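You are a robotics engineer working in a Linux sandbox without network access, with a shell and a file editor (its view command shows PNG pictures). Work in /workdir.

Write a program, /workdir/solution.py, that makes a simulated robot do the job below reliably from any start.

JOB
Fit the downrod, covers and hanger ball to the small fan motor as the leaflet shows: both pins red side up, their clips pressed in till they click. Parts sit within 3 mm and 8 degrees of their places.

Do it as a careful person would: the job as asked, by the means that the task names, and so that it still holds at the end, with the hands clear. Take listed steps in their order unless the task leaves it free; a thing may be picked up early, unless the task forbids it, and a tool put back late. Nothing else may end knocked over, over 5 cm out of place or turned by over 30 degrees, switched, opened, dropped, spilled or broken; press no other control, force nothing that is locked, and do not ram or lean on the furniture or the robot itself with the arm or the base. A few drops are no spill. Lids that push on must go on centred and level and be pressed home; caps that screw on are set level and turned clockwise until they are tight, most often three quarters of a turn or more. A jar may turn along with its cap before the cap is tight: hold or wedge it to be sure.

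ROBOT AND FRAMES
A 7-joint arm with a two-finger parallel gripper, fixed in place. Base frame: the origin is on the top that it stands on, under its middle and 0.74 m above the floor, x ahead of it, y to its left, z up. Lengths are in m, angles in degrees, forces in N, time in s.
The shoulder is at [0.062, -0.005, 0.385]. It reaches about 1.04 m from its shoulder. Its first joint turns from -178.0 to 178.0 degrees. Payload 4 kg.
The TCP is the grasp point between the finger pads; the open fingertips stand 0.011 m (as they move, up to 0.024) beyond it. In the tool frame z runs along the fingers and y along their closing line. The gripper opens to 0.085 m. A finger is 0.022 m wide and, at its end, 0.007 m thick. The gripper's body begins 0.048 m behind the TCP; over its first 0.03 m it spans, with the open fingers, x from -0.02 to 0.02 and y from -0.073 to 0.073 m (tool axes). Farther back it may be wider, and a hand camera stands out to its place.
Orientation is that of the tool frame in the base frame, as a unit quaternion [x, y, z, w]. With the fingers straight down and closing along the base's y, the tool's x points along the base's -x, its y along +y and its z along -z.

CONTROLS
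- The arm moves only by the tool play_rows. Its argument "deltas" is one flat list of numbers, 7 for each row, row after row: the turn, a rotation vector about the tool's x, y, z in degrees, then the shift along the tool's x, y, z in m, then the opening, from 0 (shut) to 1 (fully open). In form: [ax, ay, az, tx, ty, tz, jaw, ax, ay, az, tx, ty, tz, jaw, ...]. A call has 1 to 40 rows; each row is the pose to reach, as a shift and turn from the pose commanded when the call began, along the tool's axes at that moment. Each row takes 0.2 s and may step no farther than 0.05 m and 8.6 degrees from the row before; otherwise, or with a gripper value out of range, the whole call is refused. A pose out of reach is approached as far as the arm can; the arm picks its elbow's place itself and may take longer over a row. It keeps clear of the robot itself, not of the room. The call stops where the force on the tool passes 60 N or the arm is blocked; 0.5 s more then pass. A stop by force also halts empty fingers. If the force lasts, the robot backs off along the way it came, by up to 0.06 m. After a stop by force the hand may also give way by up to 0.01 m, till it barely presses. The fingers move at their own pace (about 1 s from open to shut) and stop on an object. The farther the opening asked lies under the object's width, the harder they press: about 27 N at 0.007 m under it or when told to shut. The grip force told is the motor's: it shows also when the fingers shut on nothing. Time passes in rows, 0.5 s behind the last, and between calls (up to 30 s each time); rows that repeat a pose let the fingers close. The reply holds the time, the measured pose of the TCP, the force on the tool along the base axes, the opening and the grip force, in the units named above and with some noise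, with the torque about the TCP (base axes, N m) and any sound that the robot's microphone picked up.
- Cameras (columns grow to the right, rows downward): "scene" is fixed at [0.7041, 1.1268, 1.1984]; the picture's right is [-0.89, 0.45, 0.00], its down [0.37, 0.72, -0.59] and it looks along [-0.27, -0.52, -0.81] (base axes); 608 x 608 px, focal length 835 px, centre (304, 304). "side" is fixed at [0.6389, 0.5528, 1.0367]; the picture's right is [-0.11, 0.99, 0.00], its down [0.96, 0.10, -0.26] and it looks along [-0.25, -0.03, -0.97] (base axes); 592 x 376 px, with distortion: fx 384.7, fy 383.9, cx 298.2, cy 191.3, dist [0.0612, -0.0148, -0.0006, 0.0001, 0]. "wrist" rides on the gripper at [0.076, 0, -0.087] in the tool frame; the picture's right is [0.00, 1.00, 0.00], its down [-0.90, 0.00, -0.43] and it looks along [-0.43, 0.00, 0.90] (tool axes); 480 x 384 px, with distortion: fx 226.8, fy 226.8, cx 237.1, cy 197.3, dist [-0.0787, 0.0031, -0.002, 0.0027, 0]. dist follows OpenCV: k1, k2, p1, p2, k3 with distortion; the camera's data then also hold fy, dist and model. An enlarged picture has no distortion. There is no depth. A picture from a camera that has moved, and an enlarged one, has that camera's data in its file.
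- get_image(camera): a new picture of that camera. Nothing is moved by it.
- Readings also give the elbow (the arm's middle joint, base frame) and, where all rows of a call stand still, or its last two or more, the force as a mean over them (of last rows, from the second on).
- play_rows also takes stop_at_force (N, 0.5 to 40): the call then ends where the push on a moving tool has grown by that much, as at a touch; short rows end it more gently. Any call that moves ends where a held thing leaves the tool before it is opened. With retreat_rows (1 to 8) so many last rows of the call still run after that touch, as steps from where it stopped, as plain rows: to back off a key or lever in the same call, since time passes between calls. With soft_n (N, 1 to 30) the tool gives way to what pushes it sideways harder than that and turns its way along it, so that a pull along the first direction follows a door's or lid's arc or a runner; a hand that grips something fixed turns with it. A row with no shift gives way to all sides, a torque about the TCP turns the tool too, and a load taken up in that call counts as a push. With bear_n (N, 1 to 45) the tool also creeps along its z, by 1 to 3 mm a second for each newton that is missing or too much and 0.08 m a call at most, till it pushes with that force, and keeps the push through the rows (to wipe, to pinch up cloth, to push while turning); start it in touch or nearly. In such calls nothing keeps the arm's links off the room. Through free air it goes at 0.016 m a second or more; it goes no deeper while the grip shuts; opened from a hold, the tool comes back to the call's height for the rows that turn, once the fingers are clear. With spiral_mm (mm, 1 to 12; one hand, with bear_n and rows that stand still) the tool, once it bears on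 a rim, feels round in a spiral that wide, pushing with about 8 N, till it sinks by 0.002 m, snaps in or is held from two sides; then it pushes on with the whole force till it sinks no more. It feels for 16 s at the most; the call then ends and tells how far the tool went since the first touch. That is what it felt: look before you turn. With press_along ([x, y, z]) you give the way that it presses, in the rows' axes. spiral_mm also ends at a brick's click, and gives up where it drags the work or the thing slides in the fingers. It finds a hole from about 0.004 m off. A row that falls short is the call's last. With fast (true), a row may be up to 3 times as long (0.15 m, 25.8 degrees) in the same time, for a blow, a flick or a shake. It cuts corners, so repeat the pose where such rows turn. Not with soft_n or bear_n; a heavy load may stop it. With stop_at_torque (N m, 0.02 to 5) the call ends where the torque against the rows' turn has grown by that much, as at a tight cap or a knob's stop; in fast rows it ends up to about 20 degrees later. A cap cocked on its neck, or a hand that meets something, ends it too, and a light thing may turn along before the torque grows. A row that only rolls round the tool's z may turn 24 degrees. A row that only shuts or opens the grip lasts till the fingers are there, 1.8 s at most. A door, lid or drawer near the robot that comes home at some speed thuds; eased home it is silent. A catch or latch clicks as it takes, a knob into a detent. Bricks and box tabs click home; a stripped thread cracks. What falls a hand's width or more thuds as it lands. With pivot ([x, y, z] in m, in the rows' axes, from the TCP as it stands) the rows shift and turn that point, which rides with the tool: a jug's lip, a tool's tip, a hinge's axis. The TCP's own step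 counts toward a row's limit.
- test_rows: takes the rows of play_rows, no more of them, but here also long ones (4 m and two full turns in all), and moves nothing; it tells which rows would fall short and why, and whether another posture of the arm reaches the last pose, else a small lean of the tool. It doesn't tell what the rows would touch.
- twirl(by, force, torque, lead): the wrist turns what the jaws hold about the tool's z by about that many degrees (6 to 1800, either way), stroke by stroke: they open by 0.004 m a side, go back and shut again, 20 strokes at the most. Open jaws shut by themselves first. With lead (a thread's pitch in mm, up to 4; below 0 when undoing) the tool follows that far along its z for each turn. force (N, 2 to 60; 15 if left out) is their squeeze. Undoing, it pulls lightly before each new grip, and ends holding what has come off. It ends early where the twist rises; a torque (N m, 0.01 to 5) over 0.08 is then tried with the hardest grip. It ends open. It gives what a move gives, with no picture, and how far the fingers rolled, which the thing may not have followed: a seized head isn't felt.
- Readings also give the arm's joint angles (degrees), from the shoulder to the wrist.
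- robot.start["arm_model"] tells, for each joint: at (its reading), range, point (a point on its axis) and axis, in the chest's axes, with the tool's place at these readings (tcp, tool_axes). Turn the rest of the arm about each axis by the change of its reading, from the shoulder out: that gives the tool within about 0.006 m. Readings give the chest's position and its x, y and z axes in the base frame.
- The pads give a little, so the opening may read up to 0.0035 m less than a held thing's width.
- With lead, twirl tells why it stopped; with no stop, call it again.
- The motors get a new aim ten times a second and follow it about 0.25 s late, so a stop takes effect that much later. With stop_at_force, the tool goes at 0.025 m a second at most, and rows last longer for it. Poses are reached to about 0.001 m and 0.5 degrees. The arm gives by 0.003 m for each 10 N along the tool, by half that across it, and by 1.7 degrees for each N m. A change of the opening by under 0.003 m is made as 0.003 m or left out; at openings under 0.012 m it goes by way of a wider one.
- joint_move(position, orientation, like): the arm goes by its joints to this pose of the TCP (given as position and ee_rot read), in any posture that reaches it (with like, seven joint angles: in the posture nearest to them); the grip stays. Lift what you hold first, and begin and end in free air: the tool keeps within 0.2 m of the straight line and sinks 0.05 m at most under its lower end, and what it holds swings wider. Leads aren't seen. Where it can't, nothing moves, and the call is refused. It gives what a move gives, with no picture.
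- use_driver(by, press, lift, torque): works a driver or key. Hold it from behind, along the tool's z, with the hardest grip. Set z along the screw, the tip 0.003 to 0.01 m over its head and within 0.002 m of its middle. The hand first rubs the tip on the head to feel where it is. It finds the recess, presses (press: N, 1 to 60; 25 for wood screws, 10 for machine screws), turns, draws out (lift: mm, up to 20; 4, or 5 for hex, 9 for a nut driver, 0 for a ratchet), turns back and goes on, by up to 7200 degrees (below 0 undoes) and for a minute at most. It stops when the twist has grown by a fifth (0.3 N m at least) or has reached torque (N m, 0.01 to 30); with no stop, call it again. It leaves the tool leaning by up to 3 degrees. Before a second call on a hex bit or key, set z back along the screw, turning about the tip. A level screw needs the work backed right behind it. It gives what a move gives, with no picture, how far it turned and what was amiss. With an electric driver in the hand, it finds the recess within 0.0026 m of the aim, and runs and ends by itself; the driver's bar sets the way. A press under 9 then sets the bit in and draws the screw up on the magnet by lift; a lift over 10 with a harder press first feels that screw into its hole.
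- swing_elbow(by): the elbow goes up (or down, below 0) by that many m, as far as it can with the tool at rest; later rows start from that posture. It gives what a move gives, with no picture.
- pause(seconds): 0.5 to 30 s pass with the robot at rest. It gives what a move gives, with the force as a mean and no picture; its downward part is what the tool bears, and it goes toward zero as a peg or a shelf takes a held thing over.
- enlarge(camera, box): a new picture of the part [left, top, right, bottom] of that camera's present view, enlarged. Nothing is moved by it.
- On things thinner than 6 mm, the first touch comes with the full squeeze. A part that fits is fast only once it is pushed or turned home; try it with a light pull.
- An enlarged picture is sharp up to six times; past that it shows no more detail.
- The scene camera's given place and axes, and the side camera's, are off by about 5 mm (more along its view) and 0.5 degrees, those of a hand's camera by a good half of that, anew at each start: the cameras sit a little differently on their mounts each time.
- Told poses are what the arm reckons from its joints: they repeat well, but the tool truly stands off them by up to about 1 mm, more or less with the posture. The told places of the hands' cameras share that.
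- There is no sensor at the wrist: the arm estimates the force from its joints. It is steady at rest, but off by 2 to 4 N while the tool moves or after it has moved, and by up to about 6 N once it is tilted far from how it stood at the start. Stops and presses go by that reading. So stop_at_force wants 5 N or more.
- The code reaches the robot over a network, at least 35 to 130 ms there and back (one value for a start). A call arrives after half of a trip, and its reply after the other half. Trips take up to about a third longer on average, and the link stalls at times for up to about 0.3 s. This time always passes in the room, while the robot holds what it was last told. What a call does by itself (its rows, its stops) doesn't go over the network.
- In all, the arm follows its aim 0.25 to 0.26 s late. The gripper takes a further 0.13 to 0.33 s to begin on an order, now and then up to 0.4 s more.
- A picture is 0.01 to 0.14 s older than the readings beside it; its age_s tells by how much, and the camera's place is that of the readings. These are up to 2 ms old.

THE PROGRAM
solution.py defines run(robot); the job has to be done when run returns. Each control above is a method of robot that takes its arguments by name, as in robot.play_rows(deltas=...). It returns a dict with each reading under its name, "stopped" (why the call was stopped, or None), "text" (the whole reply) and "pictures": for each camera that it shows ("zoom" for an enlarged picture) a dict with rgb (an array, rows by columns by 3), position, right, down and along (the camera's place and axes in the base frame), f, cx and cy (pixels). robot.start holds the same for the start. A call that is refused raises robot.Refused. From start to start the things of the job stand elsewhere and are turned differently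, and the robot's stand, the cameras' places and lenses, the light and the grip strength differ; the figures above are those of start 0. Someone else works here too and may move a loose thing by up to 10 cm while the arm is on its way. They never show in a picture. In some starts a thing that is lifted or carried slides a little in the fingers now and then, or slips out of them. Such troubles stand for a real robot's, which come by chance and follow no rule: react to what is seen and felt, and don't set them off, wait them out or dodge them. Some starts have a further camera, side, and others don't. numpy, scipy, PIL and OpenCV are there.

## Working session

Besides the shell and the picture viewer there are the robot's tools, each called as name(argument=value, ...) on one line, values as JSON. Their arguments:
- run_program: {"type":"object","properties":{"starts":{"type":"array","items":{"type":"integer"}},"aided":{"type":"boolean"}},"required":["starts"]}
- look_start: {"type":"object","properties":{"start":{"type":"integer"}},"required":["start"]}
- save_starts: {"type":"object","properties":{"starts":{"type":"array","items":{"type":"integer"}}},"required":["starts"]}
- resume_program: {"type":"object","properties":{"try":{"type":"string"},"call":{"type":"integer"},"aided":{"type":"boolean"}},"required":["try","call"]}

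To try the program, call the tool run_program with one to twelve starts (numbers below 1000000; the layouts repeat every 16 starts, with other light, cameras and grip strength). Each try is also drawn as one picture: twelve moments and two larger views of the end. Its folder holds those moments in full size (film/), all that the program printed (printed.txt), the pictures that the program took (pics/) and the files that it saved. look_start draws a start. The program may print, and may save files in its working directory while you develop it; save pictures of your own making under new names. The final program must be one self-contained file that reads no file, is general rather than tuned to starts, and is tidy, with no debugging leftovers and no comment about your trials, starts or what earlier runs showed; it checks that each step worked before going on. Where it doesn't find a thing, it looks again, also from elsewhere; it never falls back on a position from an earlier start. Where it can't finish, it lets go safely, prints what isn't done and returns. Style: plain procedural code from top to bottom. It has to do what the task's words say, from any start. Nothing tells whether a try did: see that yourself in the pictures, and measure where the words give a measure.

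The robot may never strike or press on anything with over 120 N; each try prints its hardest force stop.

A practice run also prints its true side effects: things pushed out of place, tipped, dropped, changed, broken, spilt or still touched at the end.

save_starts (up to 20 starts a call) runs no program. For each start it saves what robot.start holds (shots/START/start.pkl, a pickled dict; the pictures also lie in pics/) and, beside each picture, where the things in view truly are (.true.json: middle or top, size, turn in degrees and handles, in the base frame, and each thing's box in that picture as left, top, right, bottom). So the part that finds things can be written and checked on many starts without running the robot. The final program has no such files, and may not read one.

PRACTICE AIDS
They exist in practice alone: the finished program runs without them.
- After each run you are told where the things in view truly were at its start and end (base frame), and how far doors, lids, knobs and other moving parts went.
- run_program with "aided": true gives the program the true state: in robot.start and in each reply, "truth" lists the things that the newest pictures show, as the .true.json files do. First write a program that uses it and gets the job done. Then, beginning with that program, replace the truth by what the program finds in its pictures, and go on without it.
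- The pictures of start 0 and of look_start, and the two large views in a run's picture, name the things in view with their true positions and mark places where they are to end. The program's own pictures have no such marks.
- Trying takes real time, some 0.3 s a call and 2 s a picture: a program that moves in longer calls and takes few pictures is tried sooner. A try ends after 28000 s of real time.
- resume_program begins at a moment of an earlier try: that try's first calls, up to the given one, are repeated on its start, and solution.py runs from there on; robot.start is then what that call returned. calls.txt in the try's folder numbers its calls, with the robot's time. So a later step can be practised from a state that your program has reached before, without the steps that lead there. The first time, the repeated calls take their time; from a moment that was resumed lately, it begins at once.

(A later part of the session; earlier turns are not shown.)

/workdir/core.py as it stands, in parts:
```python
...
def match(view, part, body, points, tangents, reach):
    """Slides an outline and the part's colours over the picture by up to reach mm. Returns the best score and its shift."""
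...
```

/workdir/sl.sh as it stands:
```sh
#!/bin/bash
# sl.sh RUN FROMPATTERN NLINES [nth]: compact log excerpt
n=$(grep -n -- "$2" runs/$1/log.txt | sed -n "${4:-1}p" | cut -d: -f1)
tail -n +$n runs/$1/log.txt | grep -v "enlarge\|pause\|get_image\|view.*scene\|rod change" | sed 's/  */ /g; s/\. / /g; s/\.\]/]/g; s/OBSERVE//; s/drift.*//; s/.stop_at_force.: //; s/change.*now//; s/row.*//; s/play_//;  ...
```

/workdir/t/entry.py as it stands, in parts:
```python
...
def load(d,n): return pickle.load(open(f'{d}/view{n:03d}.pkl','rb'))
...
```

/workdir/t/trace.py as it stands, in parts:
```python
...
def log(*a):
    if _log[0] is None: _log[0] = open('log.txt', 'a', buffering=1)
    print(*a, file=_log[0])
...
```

```bash
cd /workdir; python3 - <<'E'
import pickle,glob,numpy as np
for run,vs in (('039_start295',range(276,291)),('036_start253',None)):
    if vs is None:
        L=open(f'runs/{run}/log.txt').read().split('\n'); i=[k for k,l in enumerate(L) if l.startswith('>> click_home upper')][0]
        import re
        vs=[int(m[1]) for l in L[i-20:] if (m:=re.match(r'\s+view (\d+) ',l))]
    for n in vs:
        v=pickle.load(open(f'runs/{run}/view{n:03d}.pkl','rb'))
        print(run,n,v['camera'],v['call'],[(t['name'],t['centre'],t.get('tilt')) for t in v['truth'] if 'pin' in t['name'] or 'rod' in t['name']])
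E
cat t/resume.py; cat resume.txt; ls runs/039_start296/state* runs/039_start295/state*; ./sl.sh 039_start296 ">> click_home upper" 40
```

```text
039_start295 276 scene 620 [('short downrod', [0.282, 0.44, 0.167], 0), ('cross pin', [0.282, 0.44, 0.107], 0), ('cross pin', [0.282, 0.44, 0.227], 0), ('downrod leaflet', [0.006, 0.464, 0.133], 0)]
039_start295 277 wrist 623 [('short downrod', [0.282, 0.44, 0.167], 0), ('cross pin', [0.282, 0.44, 0.107], 0), ('cross pin', [0.282, 0.44, 0.227], 0), ('downrod leaflet', [0.006, 0.464, 0.133], 0)]
039_start295 278 scene 624 [('short downrod', [0.282, 0.44, 0.167], 0), ('cross pin', [0.282, 0.44, 0.107], 0), ('cross pin', [0.282, 0.44, 0.227], 0), ('downrod leaflet', [0.006, 0.464, 0.133], 0)]
039_start295 279 wrist 628 [('short downrod', [0.282, 0.44, 0.167], 0), ('cross pin', [0.282, 0.44, 0.107], 0), ('cross pin', [0.282, 0.439, 0.227], 0), ('downrod leaflet', [0.006, 0.464, 0.133], 0)]
039_start295 280 scene 629 [('short downrod', [0.282, 0.44, 0.167], 0), ('cross pin', [0.282, 0.44, 0.107], 0), ('cross pin', [0.282, 0.439, 0.227], 0), ('downrod leaflet', [0.006, 0.464, 0.133], 0)]
039_start295 281 wrist 647 [('short downrod', [0.284, 0.44, 0.167], 1), ('cross pin', [0.282, 0.44, 0.107], 3), ('cross pin', [0.286, 0.44, 0.227], 10), ('downrod leaflet', [0.006, 0.464, 0.133], 0)]
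039_start295 282 scene 648 [('short downrod', [0.284, 0.44, 0.167], 1), ('cross pin', [0.282, 0.44, 0.107], 3), ('cross pin', [0.286, 0.44, 0.227], 10), ('downrod leaflet', [0.006, 0.464, 0.133], 0)]
039_start295 283 wrist 651 [('short downrod', [0.284, 0.44, 0.167], 2), ('cross pin', [0.282, 0.44, 0.107], 4), ('cross pin', [0.286, 0.44, 0.227], 5), ('downrod leaflet', [0.006, 0.464, 0.133], 0)]
039_start295 284 scene 652 [('short downrod', [0.284, 0.44, 0.167], 2), ('cross pin', [0.282, 0.44, 0.107], 4), ('cross pin', [0.286, 0.44, 0.227], 5), ('downrod leaflet', [0.006, 0.464, 0.133], 0)]
039_start295 285 wrist 655 [('short downrod', [0.284, 0.44, 0.167], 1), ('cross pin', [0.282, 0.44, 0.107], 6), ('cross pin', [0.285, 0.44, 0.227], 3), ('downrod leaflet', [0.006, 0.464, 0.133], 0)]
039_start295 286 scene 656 [('short downrod', [0.284, 0.44, 0.167], 1), ('cross pin', [0.282, 0.44, 0.107], 6), ('cross pin', [0.285, 0.44, 0.227], 3), ('downrod leaflet', [0.006, 0.464, 0.133], 0)]
039_start295 287 wrist 664 [('short downrod', [0.282, 0.44, 0.167], 0), ('cross pin', [0.282, 0.44, 0.107], 15), ('cross pin', [0.282, 0.44, 0.227], 0), ('downrod leaflet', [0.006, 0.464, 0.133], 0)]
039_start295 288 scene 665 [('short downrod', [0.282, 0.44, 0.167], 0), ('cross pin', [0.282, 0.44, 0.107], 15), ('cross pin', [0.282, 0.44, 0.227], 0), ('downrod leaflet', [0.006, 0.464, 0.133], 0)]
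039_start295 289 wrist 666 [('short downrod', [0.282, 0.44, 0.167], 0), ('cross pin', [0.282, 0.44, 0.107], 15), ('cross pin', [0.282, 0.44, 0.227], 0), ('downrod leaflet', [0.006, 0.464, 0.133], 0)]
039_start295 290 scene 667 [('short downrod', [0.282, 0.44, 0.167], 0), ('cross pin', [0.282, 0.44, 0.107], 15), ('cross pin', [0.282, 0.44, 0.227], 0), ('downrod leaflet', [0.006, 0.464, 0.133], 0)]
036_start253 262 wrist 591 [('short downrod', [0.509, 0.181, 0.167], 1), ('cross pin', [0.51, 0.182, 0.107], 1), ('cross pin', [0.508, 0.181, 0.227], 0), ('downrod leaflet', [0.334, 0.41, 0.133], 0)]
036_start253 263 scene 592 [('short downrod', [0.509, 0.181, 0.167], 1), ('cross pin', [0.51, 0.182, 0.107], 1), ('cross pin', [0.508, 0.181, 0.227], 0), ('downrod leaflet', [0.334, 0.41, 0.133], 0)]
036_start253 264 wrist 596 [('short downrod', [0.509, 0.182, 0.167], 1), ('cross pin', [0.51, 0.182, 0.107], 1), ('cross pin', [0.508, 0.181, 0.227], 1), ('downrod leaflet', [0.334, 0.41, 0.133], 0)]
036_start253 265 scene 597 [('short downrod', [0.509, 0.182, 0.167], 1), ('cross pin', [0.51, 0.182, 0.107], 1), ('cross pin', [0.508, 0.181, 0.227], 1), ('downrod leaflet', [0.334, 0.41, 0.133], 0)]
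036_start253 266 wrist 613 [('short downrod', [0.51, 0.181, 0.167], 2), ('cross pin', [0.511, 0.182, 0.107], 1), ('cross pin', [0.51, 0.179, 0.227], 6), ('downrod leaflet', [0.334, 0.41, 0.133], 0)]
036_start253 267 scene 614 [('short downrod', [0.51, 0.181, 0.167], 2), ('cross pin', [0.511, 0.182, 0.107], 1), ('cross pin', [0.51, 0.179, 0.227], 6), ('downrod leaflet', [0.334, 0.41, 0.133], 0)]
036_start253 268 wrist 617 [('short downrod', [0.51, 0.181, 0.167], 1), ('cross pin', [0.511, 0.182, 0.107], 1), ('cross pin', [0.51, 0.18, 0.227], 4), ('downrod leaflet', [0.334, 0.41, 0.133], 0)]
036_start253 269 scene 618 [('short downrod', [0.51, 0.181, 0.167], 1), ('cross pin', [0.511, 0.182, 0.107], 1), ('cross pin', [0.51, 0.18, 0.227], 4), ('downrod leaflet', [0.334, 0.41, 0.133], 0)]
036_start253 270 wrist 626 [('short downrod', [0.511, 0.182, 0.167], 0), ('cross pin', [0.511, 0.182, 0.107], 6), ('cross pin', [0.51, 0.182, 0.227], 0), ('downrod leaflet', [0.334, 0.41, 0.133], 0)]
036_start253 271 scene 627 [('short downrod', [0.511, 0.182, 0.167], 0), ('cross pin', [0.511, 0.182, 0.107], 6), ('cross pin', [0.51, 0.182, 0.227], 0), ('downrod leaflet', [0.334, 0.41, 0.133], 0)]
036_start253 272 wrist 628 [('short downrod', [0.511, 0.182, 0.167], 0), ('cross pin', [0.511, 0.182, 0.107], 6), ('cross pin', [0.51, 0.182, 0.227], 0), ('downrod leaflet', [0.334, 0.41, 0.133], 0)]
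036_start253 273 scene 629 [('short downrod', [0.511, 0.182, 0.167], 0), ('cross pin', [0.511, 0.182, 0.107], 6), ('cross pin', [0.51, 0.182, 0.227], 0), ('downrod leaflet', [0.334, 0.41, 0.133], 0)]
def run(robot):
    restore(robot, *open('/workdir/resume.txt').read().split()[:1], int(open('/workdir/resume.txt').read().split()[1]))
    try:
        for name in SEATS:
            if name not in rig.get('done', []): fit_part(name)
    except Exception:
        log(traceback.format_exc()); print(traceback.format_exc()[-400:])
023_start175 300
runs/039_start295/state050.pkl
runs/039_start295/state091.pkl
runs/039_start295/state190.pkl
runs/039_start295/state303.pkl
runs/039_start295/state347.pkl
runs/039_start295/state390.pkl
runs/039_start295/state436.pkl
runs/039_start295/state482.pkl
runs/039_start295/state582.pkl
runs/039_start295/state667.pkl
runs/039_start296/state070.pkl
runs/039_start296/state121.pkl
runs/039_start296/state210.pkl
runs/039_start296/state331.pkl
runs/039_start296/state375.pkl
runs/039_start296/state417.pkl
runs/039_start296/state469.pkl
runs/039_start296/state515.pkl
runs/039_start296/state641.pkl
>> click_home upper clip
>> press_down upper clip 9.394298890963569
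 #691  t 1023.9 [-22.1 4.8 276.1] [-89.7 -0.4 -179.7] F [1 0.1 0.8] w 1.3 
 #692  t 1024.8 [-22.6 5.6 275.3] [-89.7 -0.4 -179.7] F [1.2 -0.4 0.5] w 1.3 
 #693  t 1025.8 [-21.4 6.2 273.7] [-89.7 -0.4 -179.7] F [0.8 -0.8 0.9] w 1.3 
 #694  t 1026.8 [-21.1 5.5 273] [-89.7 -0.4 -179.7] F [0.6 -0.3 2] w 1.3 
 #695  t 1027.7 [-22.1 5.3 272.6] [-89.7 -0.4 -179.6] F [1.1 -0.7 4.4] w 1.3 
 #696  t 1028.7 [-21.7 5.5 272.6] [-89.9 -0.6 -179.5] F [0.9 -0.6 6.6] w 1.3 
 #697  t 1029.7 [-21.1 5.6 272.8] [-89.9 -0.7 -179.5] F [0.6 -0.8 8.6] w 1.3 
 #698  t 1030.6 [-21.4 5.2 272.7] [-89.9 -0.6 -179.4] F [0.4 -0.5 10.1] w 1.3 
 #699  t 1031.6 [-21.5 5.2 272.6] [-89.9 -0.7 -179.3] F [0.3 -0.8 11.2] w 1.6 
 #700  t 1032.6 [-21.1 5.8 272.2] [-89.9 -0.7 -179.3] F [-0.2 -0.5 12.6] w 1.6 
 #701  t 1033.5 [-21.6 6 271.5] [-89.9 -0.7 -179.3] F [-0.6 -0.1 13.2] w 1.6 
 #702  t 1034.5 [-21.9 5.5 271.1] [-89.7 -0.7 -179.3] F [-0.7 0.4 14] w 1.6 
 #703  t 1035.5 [-21.5 5.4 269.2] [-89.8 -0.7 -179.1] F [-0.2 -0.5 14.2] w 1.3 
 #704  t 1036.5 [-21.5 5.7 269.1] [-89.7 -0.8 -179] F [-0.6 -0.6 16.6] w 1.3 
 #705  t 1037.4 [-21.8 5.5 269] [-89.7 -0.8 -179] F [-0.4 -0.6 18.1] w 1.3 
 #706  t 1038.4 [-21.9 5.5 269] [-89.8 -0.8 -178.9] F [-0.7 -0.1 19.9] w 1.3 
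 #707  t 1039.4 [-21.3 5.7 269] [-89.8 -0.9 -178.9] F [-1.6 0.1 21.7] w 1.3 
 #708  t 1040.3 [-21.2 5.7 268.9] [-89.8 -0.9 -178.8] F [-1.9 0.4 23.5] w 1.3 
 #709  t 1041.3 [-21.9 5.5 268.9] [-89.8 -1 -178.7] F [-1.3 -0 24.8] w 1.3 
 #710  t 1042.3 [-21.4 5.3 268.9] [-89.8 -1 -178.7] F [-2.3 0.8 27.2] w 1.3 
 #711  t 1043.3 [-21.4 5.5 268.8] [-89.8 -1 -178.5] F [-2 0.6 30.3] w 1.3 
 #712  t 1044.2 [-21.4 5.5 268.8] [-89.8 -1 -178.5] F [-2.3 0.9 32] w 1.3 
 #713  t 1045.2 [-21.4 5.3 268.8] [-89.8 -1.1 -178.4] F [-2.8 1.2 33.8] w 1.3 
 #714  t 1048.4 [-21.6 5 269.6] [-89.7 -0.4 -179.6] F [1.9 -1.2 3.6] w 1.3 
 #715  t 1049.2 [-21.9 5.6 269.5] [-89.7 -0.4 -179.6] F [2.1 -1.6 3.3] w 1.3 
 v297 ok ['upper pin', 'ball', 'rod'] [] 0.89 [[0.93, 0.75], [0.85, 0.83]]  upper pin  [14.8 -1.6 226.7] [0.9 -1.8 -8.8] misfit [0.5 0.4 9]
 ball  [-0.8 -1.6 194.9] [0.5 -1.7 0.8] misfit [-0 0.6 1.9]
 #719  {8} t 1053.0 [-21.6 1.8 270.3] [-89.6 4.5 -179.9] F [0.1 -1.9 2.9] w 1.3 
 v299 ok ['upper pin', 'ball', 'rod'] [] 0.90 [[0.94, 0.73], [0.86, 0.8]]  upper pin  [14.4 -2.8 226.7] [-0.5 -1.1 -4] misfit [0.5 0.2 4.2]
 ball  [-1 -1.8 194.9] [0.6 -1.9 2] misfit [0 1.5 2.8]
 #723  {8} t 1055.9 [-21.6 -0.5 270.8] [-89.6 8 -179.8] F [1.4 -1.3 2.5] w 1.3 
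 v301 ok ['upper pin', 'ball', 'rod'] [] 0.87 [[0.9, 0.75], [0.84, 0.79]]  upper pin  [14.1 -2.6 226.3] [-0.7 -0.7 -0.6] misfit [0.5 0.3 1.4]
```

```bash
cd /workdir; cat t/tr296.py; grep -n "snap\|^>>\|TROUBLE" runs/039_start296/log.txt | tail -32 | cut -c1-150; python3 - <<'E'
import pickle,glob
for f in sorted(glob.glob('/workdir/runs/039_start296/view*.pkl'))[290:]:
    v=pickle.load(open(f,'rb'))
    if v['camera']=='wrist': print(f[-7:-4],v['call'],[(t['name'][:5],t['centre'],t.get('tilt'),t.get('turn')) for t in v['truth'] if ('pin' in t['name'] or 'clip' in t['name']) and t['centre'][2]>.2])
E
```

```text
import pickle,sys,numpy as np
d=sys.argv[1]
for v in map(int,sys.argv[2:]):
    dd=pickle.load(open(f'runs/{d}/view{v:03d}.pkl','rb')); K=np.linalg.inv(dd['things']['board'][0]); o=[]
    for t in dd['truth']:
        if ('clip' in t['name'] or 'pin' in t['name'] or 'ball' in t['name']) and t['centre'][2]>.2:
            p=K[:3,:3]@(1000*np.array(t['centre']))+K[:3,3]; o.append('%s %s y%d t%d'%(t['name'].split()[-1],np.round(p,1),t['yaw'],t['tilt']))
    print(v,*o,sep=' | ')
print([t for t in dd['truth'] if 'clip' in t['name']][0])
1923:>> right_pin upper clip
1925:>> pick upper pin
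1951:>> roll_upright upper pin
1981:>> push_through upper pin
1998:>> let_go upper pin
2010:>> inspect_clip upper clip
2030:>> press_from_above upper clip
2051:>> press_down upper clip 7
2318:TROUBLE the upper clip did not click
2319:>> recover upper clip
2321:>> inspect_clip upper clip
2340:>> right_pin upper clip
2342:>> pick upper pin
2368:>> roll_upright upper pin
2388:>> push_through upper pin
2405:>> let_go upper pin
2417:>> inspect_clip upper clip
2437:>> square_up upper clip
2460:>> let_go upper clip
2464:>> inspect_clip upper clip
2484:>> square_up upper clip
2508:>> let_go upper clip
2512:>> inspect_clip upper clip
2532:>> press_from_above upper clip
2553:>> press_down upper clip 7
2796:TROUBLE the upper clip did not click
2797:>> recover upper clip
2799:>> inspect_clip upper clip
2845:>> inspect_pin upper pin
2861:>> right_pin upper clip
2862:>> search
3018:TROUBLE not found: upper pin
291 680 [('cross', [0.511, 0.182, 0.227], 0, None), ('sprin', [0.494, 0.17, 0.258], 0, None)]
293 684 [('cross', [0.511, 0.182, 0.227], 0, None), ('sprin', [0.493, 0.17, 0.255], 0, None)]
295 689 [('cross', [0.511, 0.182, 0.227], 0, None), ('sprin', [0.494, 0.17, 0.242], 0, None)]
297 717 [('cross', [0.512, 0.18, 0.227], 8, None), ('sprin', [0.495, 0.169, 0.236], 7, None)]
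299 721 [('cross', [0.513, 0.179, 0.227], 2, None), ('sprin', [0.495, 0.168, 0.236], 2, None)]
301 725 [('cross', [0.513, 0.18, 0.227], 2, None), ('sprin', [0.495, 0.168, 0.237], 2, None)]
303 734 [('cross', [0.511, 0.182, 0.227], 7, None), ('sprin', [0.494, 0.17, 0.236], 7, None)]
305 736 [('cross', [0.511, 0.182, 0.227], 7, None), ('sprin', [0.494, 0.17, 0.236], 7, None)]
307 743 [('cross', [0.511, 0.182, 0.227], 7, None), ('sprin', [0.494, 0.17, 0.236], 7, None)]
309 747 [('cross', [0.511, 0.182, 0.227], 7, None), ('sprin', [0.494, 0.17, 0.236], 7, None)]
311 752 [('cross', [0.511, 0.182, 0.227], 7, None), ('sprin', [0.494, 0.17, 0.236], 7, None)]
313 756 [('cross', [0.511, 0.182, 0.227], 7, None), ('sprin', [0.494, 0.17, 0.236], 7, None)]
315 760 [('cross', [0.511, 0.182, 0.227], 7, None), ('sprin', [0.494, 0.17, 0.236], 7, None)]
317 764 [('cross', [0.511, 0.182, 0.227], 7, None), ('sprin', [0.494, 0.17, 0.236], 7, None)]
319 768 [('cross', [0.513, 0.18, 0.227], 10, None), ('sprin', [0.495, 0.169, 0.235], 10, None)]
321 772 [('cross', [0.513, 0.18, 0.227], 10, None), ('sprin', [0.495, 0.169, 0.235], 10, None)]
323 776 [('cross', [0.514, 0.18, 0.227], 10, None), ('sprin', [0.497, 0.168, 0.235], 10, None)]
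325 780 [('cross', [0.515, 0.18, 0.227], 8, None), ('sprin', [0.498, 0.168, 0.235], 8, None)]
327 784 [('cross', [0.516, 0.18, 0.227], 10, None), ('sprin', [0.499, 0.168, 0.235], 10, None)]
329 788 [('cross', [0.516, 0.179, 0.227], 10, None), ('sprin', [0.499, 0.167, 0.235], 10, None)]
331 792 [('cross', [0.516, 0.178, 0.227], 11, None), ('sprin', [0.499, 0.166, 0.235], 11, None)]
333 796 [('cross', [0.516, 0.177, 0.227], 10, None), ('sprin', [0.499, 0.165, 0.235], 10, None)]
335 800 [('cross', [0.515, 0.177, 0.227], 10, None), ('sprin', [0.499, 0.165, 0.235], 10, None)]
337 804 [('cross', [0.515, 0.177, 0.227], 10, None), ('sprin', [0.499, 0.165, 0.235], 11, None)]
339 808 [('cross', [0.515, 0.176, 0.227], 12, None), ('sprin', [0.498, 0.164, 0.234], 12, None)]
341 812 [('cross', [0.515, 0.176, 0.227], 11, None), ('sprin', [0.498, 0.164, 0.234], 11, None)]
343 816 [('cross', [0.515, 0.176, 0.227], 11, None), ('sprin', [0.498, 0.163, 0.234], 11, None)]
345 820 [('cross', [0.515, 0.176, 0.227], 12, None), ('sprin', [0.498, 0.163, 0.234], 12, None)]
347 824 [('cross', [0.515, 0.175, 0.227], 13, None), ('sprin', [0.498, 0.163, 0.234], 13, None)]
349 828 [('cross', [0.515, 0.175, 0.227], 13, None), ('sprin', [0.498, 0.163, 0.234], 13, None)]
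351 832 [('cross', [0.515, 0.175, 0.227], 14, None), ('sprin', [0.498, 0.163, 0.234], 14, None)]
353 836 [('cross', [0.515, 0.175, 0.227], 15, None), ('sprin', [0.498, 0.163, 0.234], 15, None)]
355 840 [('cross', [0.515, 0.175, 0.227], 15, None), ('sprin', [0.499, 0.163, 0.234], 15, None)]
357 844 [('cross', [0.515, 0.174, 0.227], 15, None), ('sprin', [0.499, 0.163, 0.234], 15, None)]
359 848 [('cross', [0.515, 0.174, 0.227], 16, None), ('sprin', [0.499, 0.162, 0.234], 16, None)]
361 852 [('cross', [0.515, 0.174, 0.227], 13, None), ('sprin', [0.499, 0.162, 0.234], 13, None)]
363 856 [('cross', [0.515, 0.173, 0.227], 12, None), ('sprin', [0.499, 0.161, 0.234], 13, None)]
365 860 [('cross', [0.515, 0.173, 0.227], 13, None), ('sprin', [0.499, 0.161, 0.234], 13, None)]
367 864 [('cross', [0.515, 0.173, 0.227], 13, None), ('sprin', [0.499, 0.161, 0.234], 13, None)]
369 872 [('cross', [0.515, 0.174, 0.227], 9, None), ('sprin', [0.498, 0.161, 0.237], 9, None)]
371 874 [('cross', [0.515, 0.174, 0.227], 9, None), ('sprin', [0.498, 0.161, 0.237], 9, None)]
373 881 [('cross', [0.515, 0.174, 0.227], 9, None), ('sprin', [0.498, 0.161, 0.237], 9, None)]
375 885 [('cross', [0.515, 0.174, 0.227], 9, None), ('sprin', [0.498, 0.161, 0.237], 9, None)]
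377 897 [('cross', [0.515, 0.175, 0.227], 15, None), ('sprin', [0.497, 0.165, 0.236], 15, None)]
379 899 [('cross', [0.515, 0.175, 0.227], 15, None), ('sprin', [0.497, 0.165, 0.236], 15, None)]
381 907 [('cross', [0.515, 0.175, 0.227], 15, None), ('sprin', [0.497, 0.165, 0.236], 15, None)]
383 911 [('cross', [0.515, 0.175, 0.227], 15, None), ('sprin', [0.497, 0.165, 0.236], 15, None)]
385 923 [('cross', [0.516, 0.176, 0.227], 22, None), ('sprin', [0.496, 0.167, 0.236], 22, None)]
387 925 [('cross', [0.516, 0.176, 0.227], 22, None), ('sprin', [0.496, 0.167, 0.236], 22, None)]
389 932 [('cross', [0.516, 0.176, 0.227], 22, None), ('sprin', [0.496, 0.167, 0.236], 22, None)]
391 936 [('cross', [0.516, 0.176, 0.227], 22, None), ('sprin', [0.496, 0.167, 0.236], 22, None)]
393 941 [('cross', [0.516, 0.176, 0.227], 22, None), ('sprin', [0.495, 0.167, 0.236], 22, None)]
395 945 [('cross', [0.516, 0.176, 0.228], 1, None), ('sprin', [0.498, 0.165, 0.239], 1, None)]
397 949 [('cross', [0.515, 0.176, 0.228], 1, None), ('sprin', [0.498, 0.165, 0.239], 1, None)]
399 953 [('cross', [0.514, 0.175, 0.227], 1, None), ('sprin', [0.497, 0.164, 0.239], 1, None)]
401 955 [('cross', [0.514, 0.175, 0.227], 1, None), ('sprin', [0.497, 0.164, 0.239], 1, None)]
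403 960 [('cross', [0.515, 0.177, 0.227], 2, None), ('sprin', [0.497, 0.166, 0.238], 2, None)]
405 966 [('cross', [0.515, 0.177, 0.227], 2, None), ('sprin', [0.497, 0.166, 0.238], 2, None)]
407 968 [('cross', [0.515, 0.177, 0.227], 2, None), ('sprin', [0.497, 0.166, 0.238], 2, None)]
409 975 [('cross', [0.515, 0.177, 0.227], 2, None), ('sprin', [0.497, 0.166, 0.238], 2, None)]
411 979 [('cross', [0.515, 0.177, 0.227], 2, None), ('sprin', [0.497, 0.166, 0.238], 2, None)]
413 984 [('cross', [0.515, 0.177, 0.227], 2, None), ('sprin', [0.497, 0.166, 0.238], 2, None)]
415 988 [('cross', [0.515, 0.177, 0.227], 2, None), ('sprin', [0.497, 0.166, 0.238], 2, None)]
417 992 [('cross', [0.515, 0.177, 0.227], 2, None), ('sprin', [0.497, 0.166, 0.238], 2, None)]
419 996 [('cross', [0.515, 0.177, 0.227], 2, None), ('sprin', [0.497, 0.166, 0.238], 2, None)]
421 1000 [('cross', [0.516, 0.178, 0.227], 2, None), ('sprin', [0.498, 0.166, 0.237], 2, None)]
423 1004 [('cross', [0.517, 0.177, 0.227], 3, None), ('sprin', [0.499, 0.166, 0.237], 2, None)]
425 1008 [('cross', [0.518, 0.178, 0.227], 2, None), ('sprin', [0.5, 0.166, 0.237], 2, None)]
427 1012 [('cross', [0.518, 0.178, 0.227], 2, None), ('sprin', [0.501, 0.166, 0.237], 2, None)]
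429 1016 [('cross', [0.519, 0.179, 0.227], 2, None), ('sprin', [0.501, 0.167, 0.237], 1, None)]
431 1020 [('cross', [0.519, 0.179, 0.227], 2, None), ('sprin', [0.502, 0.167, 0.237], 1, None)]
433 1024 [('cross', [0.52, 0.178, 0.227], 2, None), ('sprin', [0.502, 0.167, 0.237], 1, None)]
435 1028 [('cross', [0.52, 0.178, 0.227], 2, None), ('sprin', [0.503, 0.166, 0.237], 1, None)]
437 1032 [('cross', [0.52, 0.178, 0.227], 2, None), ('sprin', [0.503, 0.166, 0.237], 1, None)]
439 1036 [('cross', [0.52, 0.178, 0.227], 2, None), ('sprin', [0.503, 0.166, 0.237], 1, None)]
441 1040 [('cross', [0.52, 0.178, 0.227], 3, None), ('sprin', [0.503, 0.166, 0.237], 2, None)]
443 1044 [('cross', [0.521, 0.178, 0.227], 2, None), ('sprin', [0.504, 0.165, 0.237], 1, None)]
445 1048 [('cross', [0.521, 0.178, 0.227], 2, None), ('sprin', [0.504, 0.165, 0.237], 1, None)]
447 1052 [('cross', [0.521, 0.177, 0.227], 3, None), ('sprin', [0.504, 0.165, 0.237], 2, None)]
449 1056 [('cross', [0.521, 0.177, 0.227], 4, None), ('sprin', [0.504, 0.164, 0.237], 3, None)]
451 1060 [('cross', [0.521, 0.177, 0.227], 3, None), ('sprin', [0.504, 0.164, 0.237], 2, None)]
453 1064 [('cross', [0.52, 0.177, 0.227], 3, None), ('sprin', [0.504, 0.164, 0.237], 3, None)]
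455 1068 [('cross', [0.521, 0.177, 0.227], 5, None), ('sprin', [0.504, 0.164, 0.237], 5, None)]
457 1072 [('cross', [0.521, 0.177, 0.227], 10, None), ('sprin', [0.503, 0.164, 0.236], 10, None)]
459 1076 [('cross', [0.52, 0.177, 0.227], 4, None), ('sprin', [0.504, 0.162, 0.237], 4, None)]
461 1080 [('cross', [0.52, 0.177, 0.227], 4, None), ('sprin', [0.504, 0.163, 0.237], 4, None)]
463 1084 [('cross', [0.521, 0.177, 0.227], 15, None), ('sprin', [0.503, 0.164, 0.236], 16, None)]
465 1088 [('cross', [0.521, 0.177, 0.227], 9, None), ('sprin', [0.504, 0.163, 0.236], 9, None)]
467 1092 [('cross', [0.521, 0.177, 0.227], 5, None), ('sprin', [0.505, 0.162, 0.236], 6, None)]
469 1096 [('cross', [0.52, 0.177, 0.227], 4, None), ('sprin', [0.505, 0.162, 0.237], 5, None)]
471 1100 [('cross', [0.521, 0.176, 0.227], 19, None), ('sprin', [0.503, 0.163, 0.235], 19, None)]
473 1104 [('cross', [0.522, 0.176, 0.227], 7, None), ('sprin', [0.505, 0.162, 0.236], 7, None)]
475 1108 [('cross', [0.521, 0.176, 0.227], 8, None), ('sprin', [0.505, 0.162, 0.236], 8, None)]
477 1112 [('cross', [0.522, 0.176, 0.227], 14, None), ('sprin', [0.504, 0.162, 0.236], 14, None)]
479 1120 [('cross', [0.52, 0.176, 0.227], 6, None), ('sprin', [0.503, 0.163, 0.237], 6, None)]
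481 1122 [('cross', [0.52, 0.176, 0.227], 6, None), ('sprin', [0.503, 0.163, 0.237], 6, None)]
483 1129 [('cross', [0.52, 0.176, 0.227], 6, None), ('sprin', [0.503, 0.163, 0.237], 6, None)]
485 1133 [('cross', [0.52, 0.176, 0.227], 6, None), ('sprin', [0.503, 0.163, 0.237], 6, None)]
487 1138 [('cross', [0.52, 0.176, 0.227], 3, None), ('sprin', [0.504, 0.163, 0.238], 3, None)]
489 1142 [('cross', [0.52, 0.176, 0.227], 2, None), ('sprin', [0.505, 0.162, 0.238], 2, None)]
491 1146 [('cross', [0.519, 0.175, 0.227], 2, None), ('sprin', [0.504, 0.161, 0.238], 2, None)]
493 1148 [('cross', [0.519, 0.175, 0.227], 2, None), ('sprin', [0.504, 0.161, 0.238], 2, None)]
495 1153 [('cross', [0.518, 0.175, 0.227], 1, None), ('sprin', [0.503, 0.161, 0.238], 1, None)]
497 1159 [('cross', [0.518, 0.175, 0.227], 1, None), ('sprin', [0.503, 0.161, 0.238], 1, None)]
499 1161 [('cross', [0.518, 0.175, 0.227], 1, None), ('sprin', [0.503, 0.161, 0.238], 1, None)]
501 1168 [('cross', [0.518, 0.175, 0.227], 1, None), ('sprin', [0.503, 0.161, 0.238], 1, None)]
503 1172 [('cross', [0.518, 0.175, 0.227], 1, None), ('sprin', [0.503, 0.161, 0.238], 1, None)]
505 1184 [('cross', [0.52, 0.176, 0.227], 1, None), ('sprin', [0.503, 0.163, 0.238], 0, None)]
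507 1186 [('cross', [0.52, 0.176, 0.227], 1, None), ('sprin', [0.503, 0.163, 0.238], 0, None)]
509 1194 [('cross', [0.52, 0.176, 0.227], 1, None), ('sprin', [0.503, 0.163, 0.238], 0, None)]
511 1198 [('cross', [0.52, 0.176, 0.227], 1, None), ('sprin', [0.503, 0.163, 0.238], 0, None)]
513 1210 [('cross', [0.519, 0.177, 0.227], 1, None), ('sprin', [0.502, 0.165, 0.238], 1, None)]
515 1212 [('cross', [0.519, 0.177, 0.227], 1, None), ('sprin', [0.502, 0.165, 0.238], 1, None)]
517 1219 [('cross', [0.519, 0.177, 0.227], 1, None), ('sprin', [0.502, 0.165, 0.238], 1, None)]
519 1223 [('cross', [0.519, 0.177, 0.227], 1, None), ('sprin', [0.502, 0.165, 0.238], 1, None)]
521 1228 [('cross', [0.519, 0.177, 0.227], 1, None), ('sprin', [0.502, 0.165, 0.238], 1, None)]
523 1232 [('cross', [0.519, 0.177, 0.227], 1, None), ('sprin', [0.502, 0.165, 0.238], 1, None)]
525 1236 [('cross', [0.519, 0.177, 0.227], 1, None), ('sprin', [0.502, 0.165, 0.238], 1, None)]
527 1240 [('cross', [0.519, 0.176, 0.227], 2, None), ('sprin', [0.501, 0.164, 0.237], 2, None)]
529 1244 [('cross', [0.521, 0.175, 0.227], 6, None), ('sprin', [0.503, 0.163, 0.237], 6, None)]
531 1248 [('cross', [0.521, 0.175, 0.227], 4, None), ('sprin', [0.504, 0.163, 0.237], 4, None)]
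533 1252 [('cross', [0.521, 0.176, 0.227], 3, None), ('sprin', [0.504, 0.163, 0.237], 3, None)]
535 1256 [('cross', [0.522, 0.176, 0.227], 3, None), ('sprin', [0.505, 0.163, 0.237], 2, None)]
537 1260 [('cross', [0.522, 0.176, 0.227], 3, None), ('sprin', [0.505, 0.164, 0.237], 2, None)]
539 1264 [('cross', [0.522, 0.177, 0.227], 4, None), ('sprin', [0.505, 0.164, 0.237], 4, None)]
541 1268 [('cross', [0.522, 0.176, 0.227], 4, None), ('sprin', [0.505, 0.164, 0.237], 4, None)]
543 1272 [('cross', [0.522, 0.176, 0.227], 5, None), ('sprin', [0.505, 0.163, 0.237], 5, None)]
545 1276 [('cross', [0.522, 0.176, 0.227], 5, None), ('sprin', [0.505, 0.163, 0.237], 4, None)]
547 1280 [('cross', [0.523, 0.176, 0.227], 5, None), ('sprin', [0.506, 0.163, 0.237], 4, None)]
549 1284 [('cross', [0.523, 0.176, 0.227], 7, None), ('sprin', [0.505, 0.163, 0.237], 7, None)]
551 1288 [('cross', [0.523, 0.176, 0.227], 6, None), ('sprin', [0.506, 0.163, 0.237], 5, None)]
553 1292 [('cross', [0.522, 0.176, 0.227], 4, None), ('sprin', [0.506, 0.162, 0.237], 3, None)]
555 1296 [('cross', [0.522, 0.176, 0.227], 9, None), ('sprin', [0.505, 0.163, 0.236], 9, None)]
557 1300 [('cross', [0.523, 0.176, 0.227], 8, None), ('sprin', [0.506, 0.162, 0.236], 8, None)]
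559 1304 [('cross', [0.523, 0.176, 0.227], 7, None), ('sprin', [0.506, 0.162, 0.236], 6, None)]
561 1308 [('cross', [0.523, 0.176, 0.227], 7, None), ('sprin', [0.506, 0.162, 0.236], 6, None)]
563 1312 [('cross', [0.523, 0.176, 0.227], 8, None), ('sprin', [0.506, 0.162, 0.236], 8, None)]
565 1316 [('cross', [0.523, 0.176, 0.227], 10, None), ('sprin', [0.506, 0.162, 0.236], 10, None)]
567 1320 [('cross', [0.523, 0.176, 0.227], 6, None), ('sprin', [0.507, 0.161, 0.236], 6, None)]
569 1324 [('cross', [0.523, 0.176, 0.227], 4, None), ('sprin', [0.507, 0.161, 0.237], 4, None)]
571 1328 [('cross', [0.524, 0.176, 0.227], 15, None), ('sprin', [0.506, 0.162, 0.235], 16, None)]
573 1332 [('cross', [0.524, 0.176, 0.227], 9, None), ('sprin', [0.507, 0.161, 0.236], 9, None)]
575 1336 [('cross', [0.523, 0.176, 0.227], 5, None), ('sprin', [0.508, 0.16, 0.237], 6, None)]
577 1340 [('cross', [0.523, 0.175, 0.227], 5, None), ('sprin', [0.507, 0.161, 0.236], 6, None)]
579 1344 [('cross', [0.524, 0.175, 0.228], 23, None), ('sprin', [0.506, 0.162, 0.235], 23, None)]
581 1352 [('cross', [0.533, 0.164, 0.227], 62, None), ('sprin', [0.513, 0.151, 0.229], 62, None)]
583 1354 [('cross', [0.533, 0.164, 0.227], 62, None), ('sprin', [0.513, 0.151, 0.229], 62, None)]
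585 1358 [('cross', [0.533, 0.164, 0.227], 62, None), ('sprin', [0.513, 0.151, 0.229], 62, None)]
587 1360 [('cross', [0.533, 0.164, 0.227], 62, None), ('sprin', [0.513, 0.151, 0.229], 62, None)]
589 1366 [('cross', [0.533, 0.164, 0.227], 62, None), ('sprin', [0.513, 0.151, 0.229], 62, None)]
591 1368 [('cross', [0.533, 0.164, 0.227], 62, None), ('sprin', [0.513, 0.151, 0.229], 62, None)]
593 1374 [('cross', [0.533, 0.164, 0.227], 62, None)]
595 1376 [('cross', [0.533, 0.164, 0.227], 62, None)]
597 1383 [('cross', [0.533, 0.164, 0.227], 62, None), ('sprin', [0.513, 0.151, 0.229], 62, None)]
598 1384 [('cross', [0.533, 0.164, 0.227], 62, None)]
600 1386 [('cross', [0.533, 0.164, 0.227], 62, None)]
602 1388 [('cross', [0.533, 0.164, 0.227], 62, None)]
604 1390 [('cross', [0.533, 0.164, 0.227], 62, None)]
606 1392 [('cross', [0.533, 0.164, 0.227], 62, None)]
608 1394 [('cross', [0.533, 0.164, 0.227], 62, None)]
610 1396 [('cross', [0.533, 0.164, 0.227], 62, None)]
612 1403 [('cross', [0.533, 0.164, 0.227], 62, None), ('sprin', [0.513, 0.151, 0.229], 62, None)]
613 1404 [('cross', [0.533, 0.164, 0.227], 62, None)]
615 1411 [('cross', [0.533, 0.164, 0.227], 62, None)]
616 1417 [('cross', [0.533, 0.164, 0.227], 62, None)]
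617 1423 [('cross', [0.533, 0.164, 0.227], 62, None)]
618 1424 [('cross', [0.533, 0.164, 0.227], 62, None)]
620 1426 [('cross', [0.533, 0.164, 0.227], 62, None)]
622 1428 [('cross', [0.533, 0.164, 0.227], 62, None)]
624 1430 [('cross', [0.533, 0.164, 0.227], 62, None)]
626 1437 [('cross', [0.533, 0.164, 0.227], 62, None)]
627 1443 [('cross', [0.533, 0.164, 0.227], 62, None)]
628 1444 [('cross', [0.533, 0.164, 0.227], 62, None)]
630 1451 [('cross', [0.533, 0.164, 0.227], 62, None)]
631 1457 [('cross', [0.533, 0.164, 0.227], 62, None)]
632 1458 [('cross', [0.533, 0.164, 0.227], 62, None)]
```

```bash
cd /workdir; grep -n "CLIP" src/a_head.py src/b_shapes*.py; sed -n '/def clip_shape/,/^def /p' src/b_shapes*.py; grep -h "PLAN upper clip" runs/039_*/log.txt | cut -c1-140; cat edit.py
```

```text
src/a_head.py:22:CLIP_BLOCKS = ((-145, -112), (-205, -112))
src/a_head.py:30:CLIP_PIVOT = np.array([0, 0, 9.8])     # the point of a clip's straight leg that ends on the pin's axis
src/a_head.py:31:CLIP_TOP = np.array([0, 3.6, 41.2])    # the top of its loop
src/a_head.py:32:CLIP_FOOT = np.array([0, 3.2, 0])      # the middle between its legs' ends
src/b_shapes2.py:17:    blocks += [(x - 12, x + 12, y - 12, y + 12, BOARD_TOP, 24) for x, y in CLIP_BLOCKS]
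def clip_shape():
    """Origin at the tip of the straight leg; the loop stands along z and bulges along y."""
    course = [(0, 0), (0, 24.3), (-1.2, 27.5), (-3, 30.2), (-3.4, 33.8), (-2.8, 37.5), (0, 39.8), (3.6, 40.6), (6.9, 39.5),
              (9.4, 37), (9.8, 34), (8.8, 29.3), (6.9, 24), (1.8, 14.4), (2.2, 12.8), (4.5, 10), (4.2, 6.5), (7.2, 0)]
    wire = stroke([(0, y, z) for y, z in course], 0.6)
    return dict(block_shape([(-0.7, 0.7, -4, 10.5, 0, 41.3)], wire), wire=True, solid=lambda points: points[..., 0] > np.inf)


SHAPES = dict(motor=motor_shape(), board=board_shape(), holders=holders_shape(), rod=rod_shape(), cover=cover_shape(),
              ring=ring_shape(), canopy=canopy_shape(), ball=ball_shape(), pin=pin_shape(), clip=clip_shape())
STAND = block_shape([(-85, 140, -140, 240, 0, 115), (-90, -5, 135, 220, 100, 1200)], pitch=500)   # the robot's plate and pole

# Colours, points that have them, and the way that these must face to be seen, if any.
PAINT = dict(
    rod=[("white", circle(5, z, 4)[:, :3], None) for z in (50, 120)],
    cover=[("white", circle(26, 45, 10)[:, :3], None)],
    ring=[("brass", circle(24, 6, 10)[:, :3], None)],
    canopy=[("white", circle(44, 26, 10)[:, :3], None)],
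    ball=[("black", circle(14, 25, 10)[:, :3], None), ("red", np.array([(x, 0, 51.4) for x in (-12, -10, 10, 12)]), Z)],
    clip=[],
    pin=[("grey", np.outer(range(-32, -2, 6), X), None),
         ("other", carry(shift(-20, 0, 0) @ turn(Y, 90), circle(11, 0, 10)[:, :3]), None),
         *(("grey" if roll else "red", carry(turn(X, roll), circle(2, 6.5, 4)[:, :3] + 5.5 * X), turn(X, roll)[:3, 2])
           for roll in (0, 90, 180, 270))])


PLAN upper clip cpu 6 ('[ 0.  5. 57.] [-90.   0. 180.]', 'w 1 cost 0', 'direct short 0 roll 0')
PLAN upper clip cpu 4 ('[ 0.  5. 57.] [-90.   0. 180.]', 'w 1 cost 0', 'direct short 0 roll 0')
PLAN upper clip cpu 4 ('[-0.  5. 57.] [ 90.   0. 180.]', 'w 1 cost 0', 'direct short 0 roll 0')
PLAN upper clip cpu 4 ('[ 0.  5. 57.] [-90.   0. 180.]', 'w 1 cost 0', 'direct short 0 roll 0')
PLAN upper clip cpu 4 ('[ 0.  5. 57.] [-90.   0. 180.]', 'w 1 cost 0', 'direct short 0 roll 0')
PLAN upper clip cpu 4 ('[ 0.   5.  58.5] [-90.   0. 180.]', 'w 1 cost 5', 'direct short 0 roll 0')
PLAN upper clip cpu 4 ('[ 0.  5. 57.] [-90.   0. 180.]', 'w 1 cost 0', 'direct short 0 roll 0')
PLAN upper clip cpu 4 ('[ 0.   5.  58.5] [-90.   0. 180.]', 'w 1 cost 5', 'direct short 0 roll 0')
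PLAN upper clip cpu 4 ('[ 0.  5. 57.] [-90.   0. 180.]', 'w 1 cost 0', 'direct short 0 roll 0')
PLAN upper clip cpu 3 ('[ 0.   5.  58.5] [-90.   0. 180.]', 'w 1 cost 5', 'direct short 0 roll 0')
PLAN upper clip cpu 4 ('[ 0.  5. 57.] [-90.   0. 180.]', 'w 1 cost 0', 'direct short 0 roll 0')
def sub(path, a, b, n=1):
    path='/workdir/src/'+path if '/' not in path else path
    s=open(path).read(); assert s.count(a)==1 or (n==0 and s.count(a)), (path,s.count(a),a); open(path,'w').write(s.replace(a,b))
def redef(path, name, text):
    """replace a top-level function"""
    import re
    path='/workdir/src/'+path; s=open(path).read()
    m=re.search(r'^def %s\(.*?(?=^\S|\Z)'%name, s, re.S|re.M); 
    a=s.index('def %s('%name); m=re.compile(r'\n(?=\S)').search(s,a+4); b=m.end() if m else len(s)
    open(path,'w').write(s[:a]+(text.strip('\n')+('\n\n\n' if m else '\n') if text else '')+s[b:])
```

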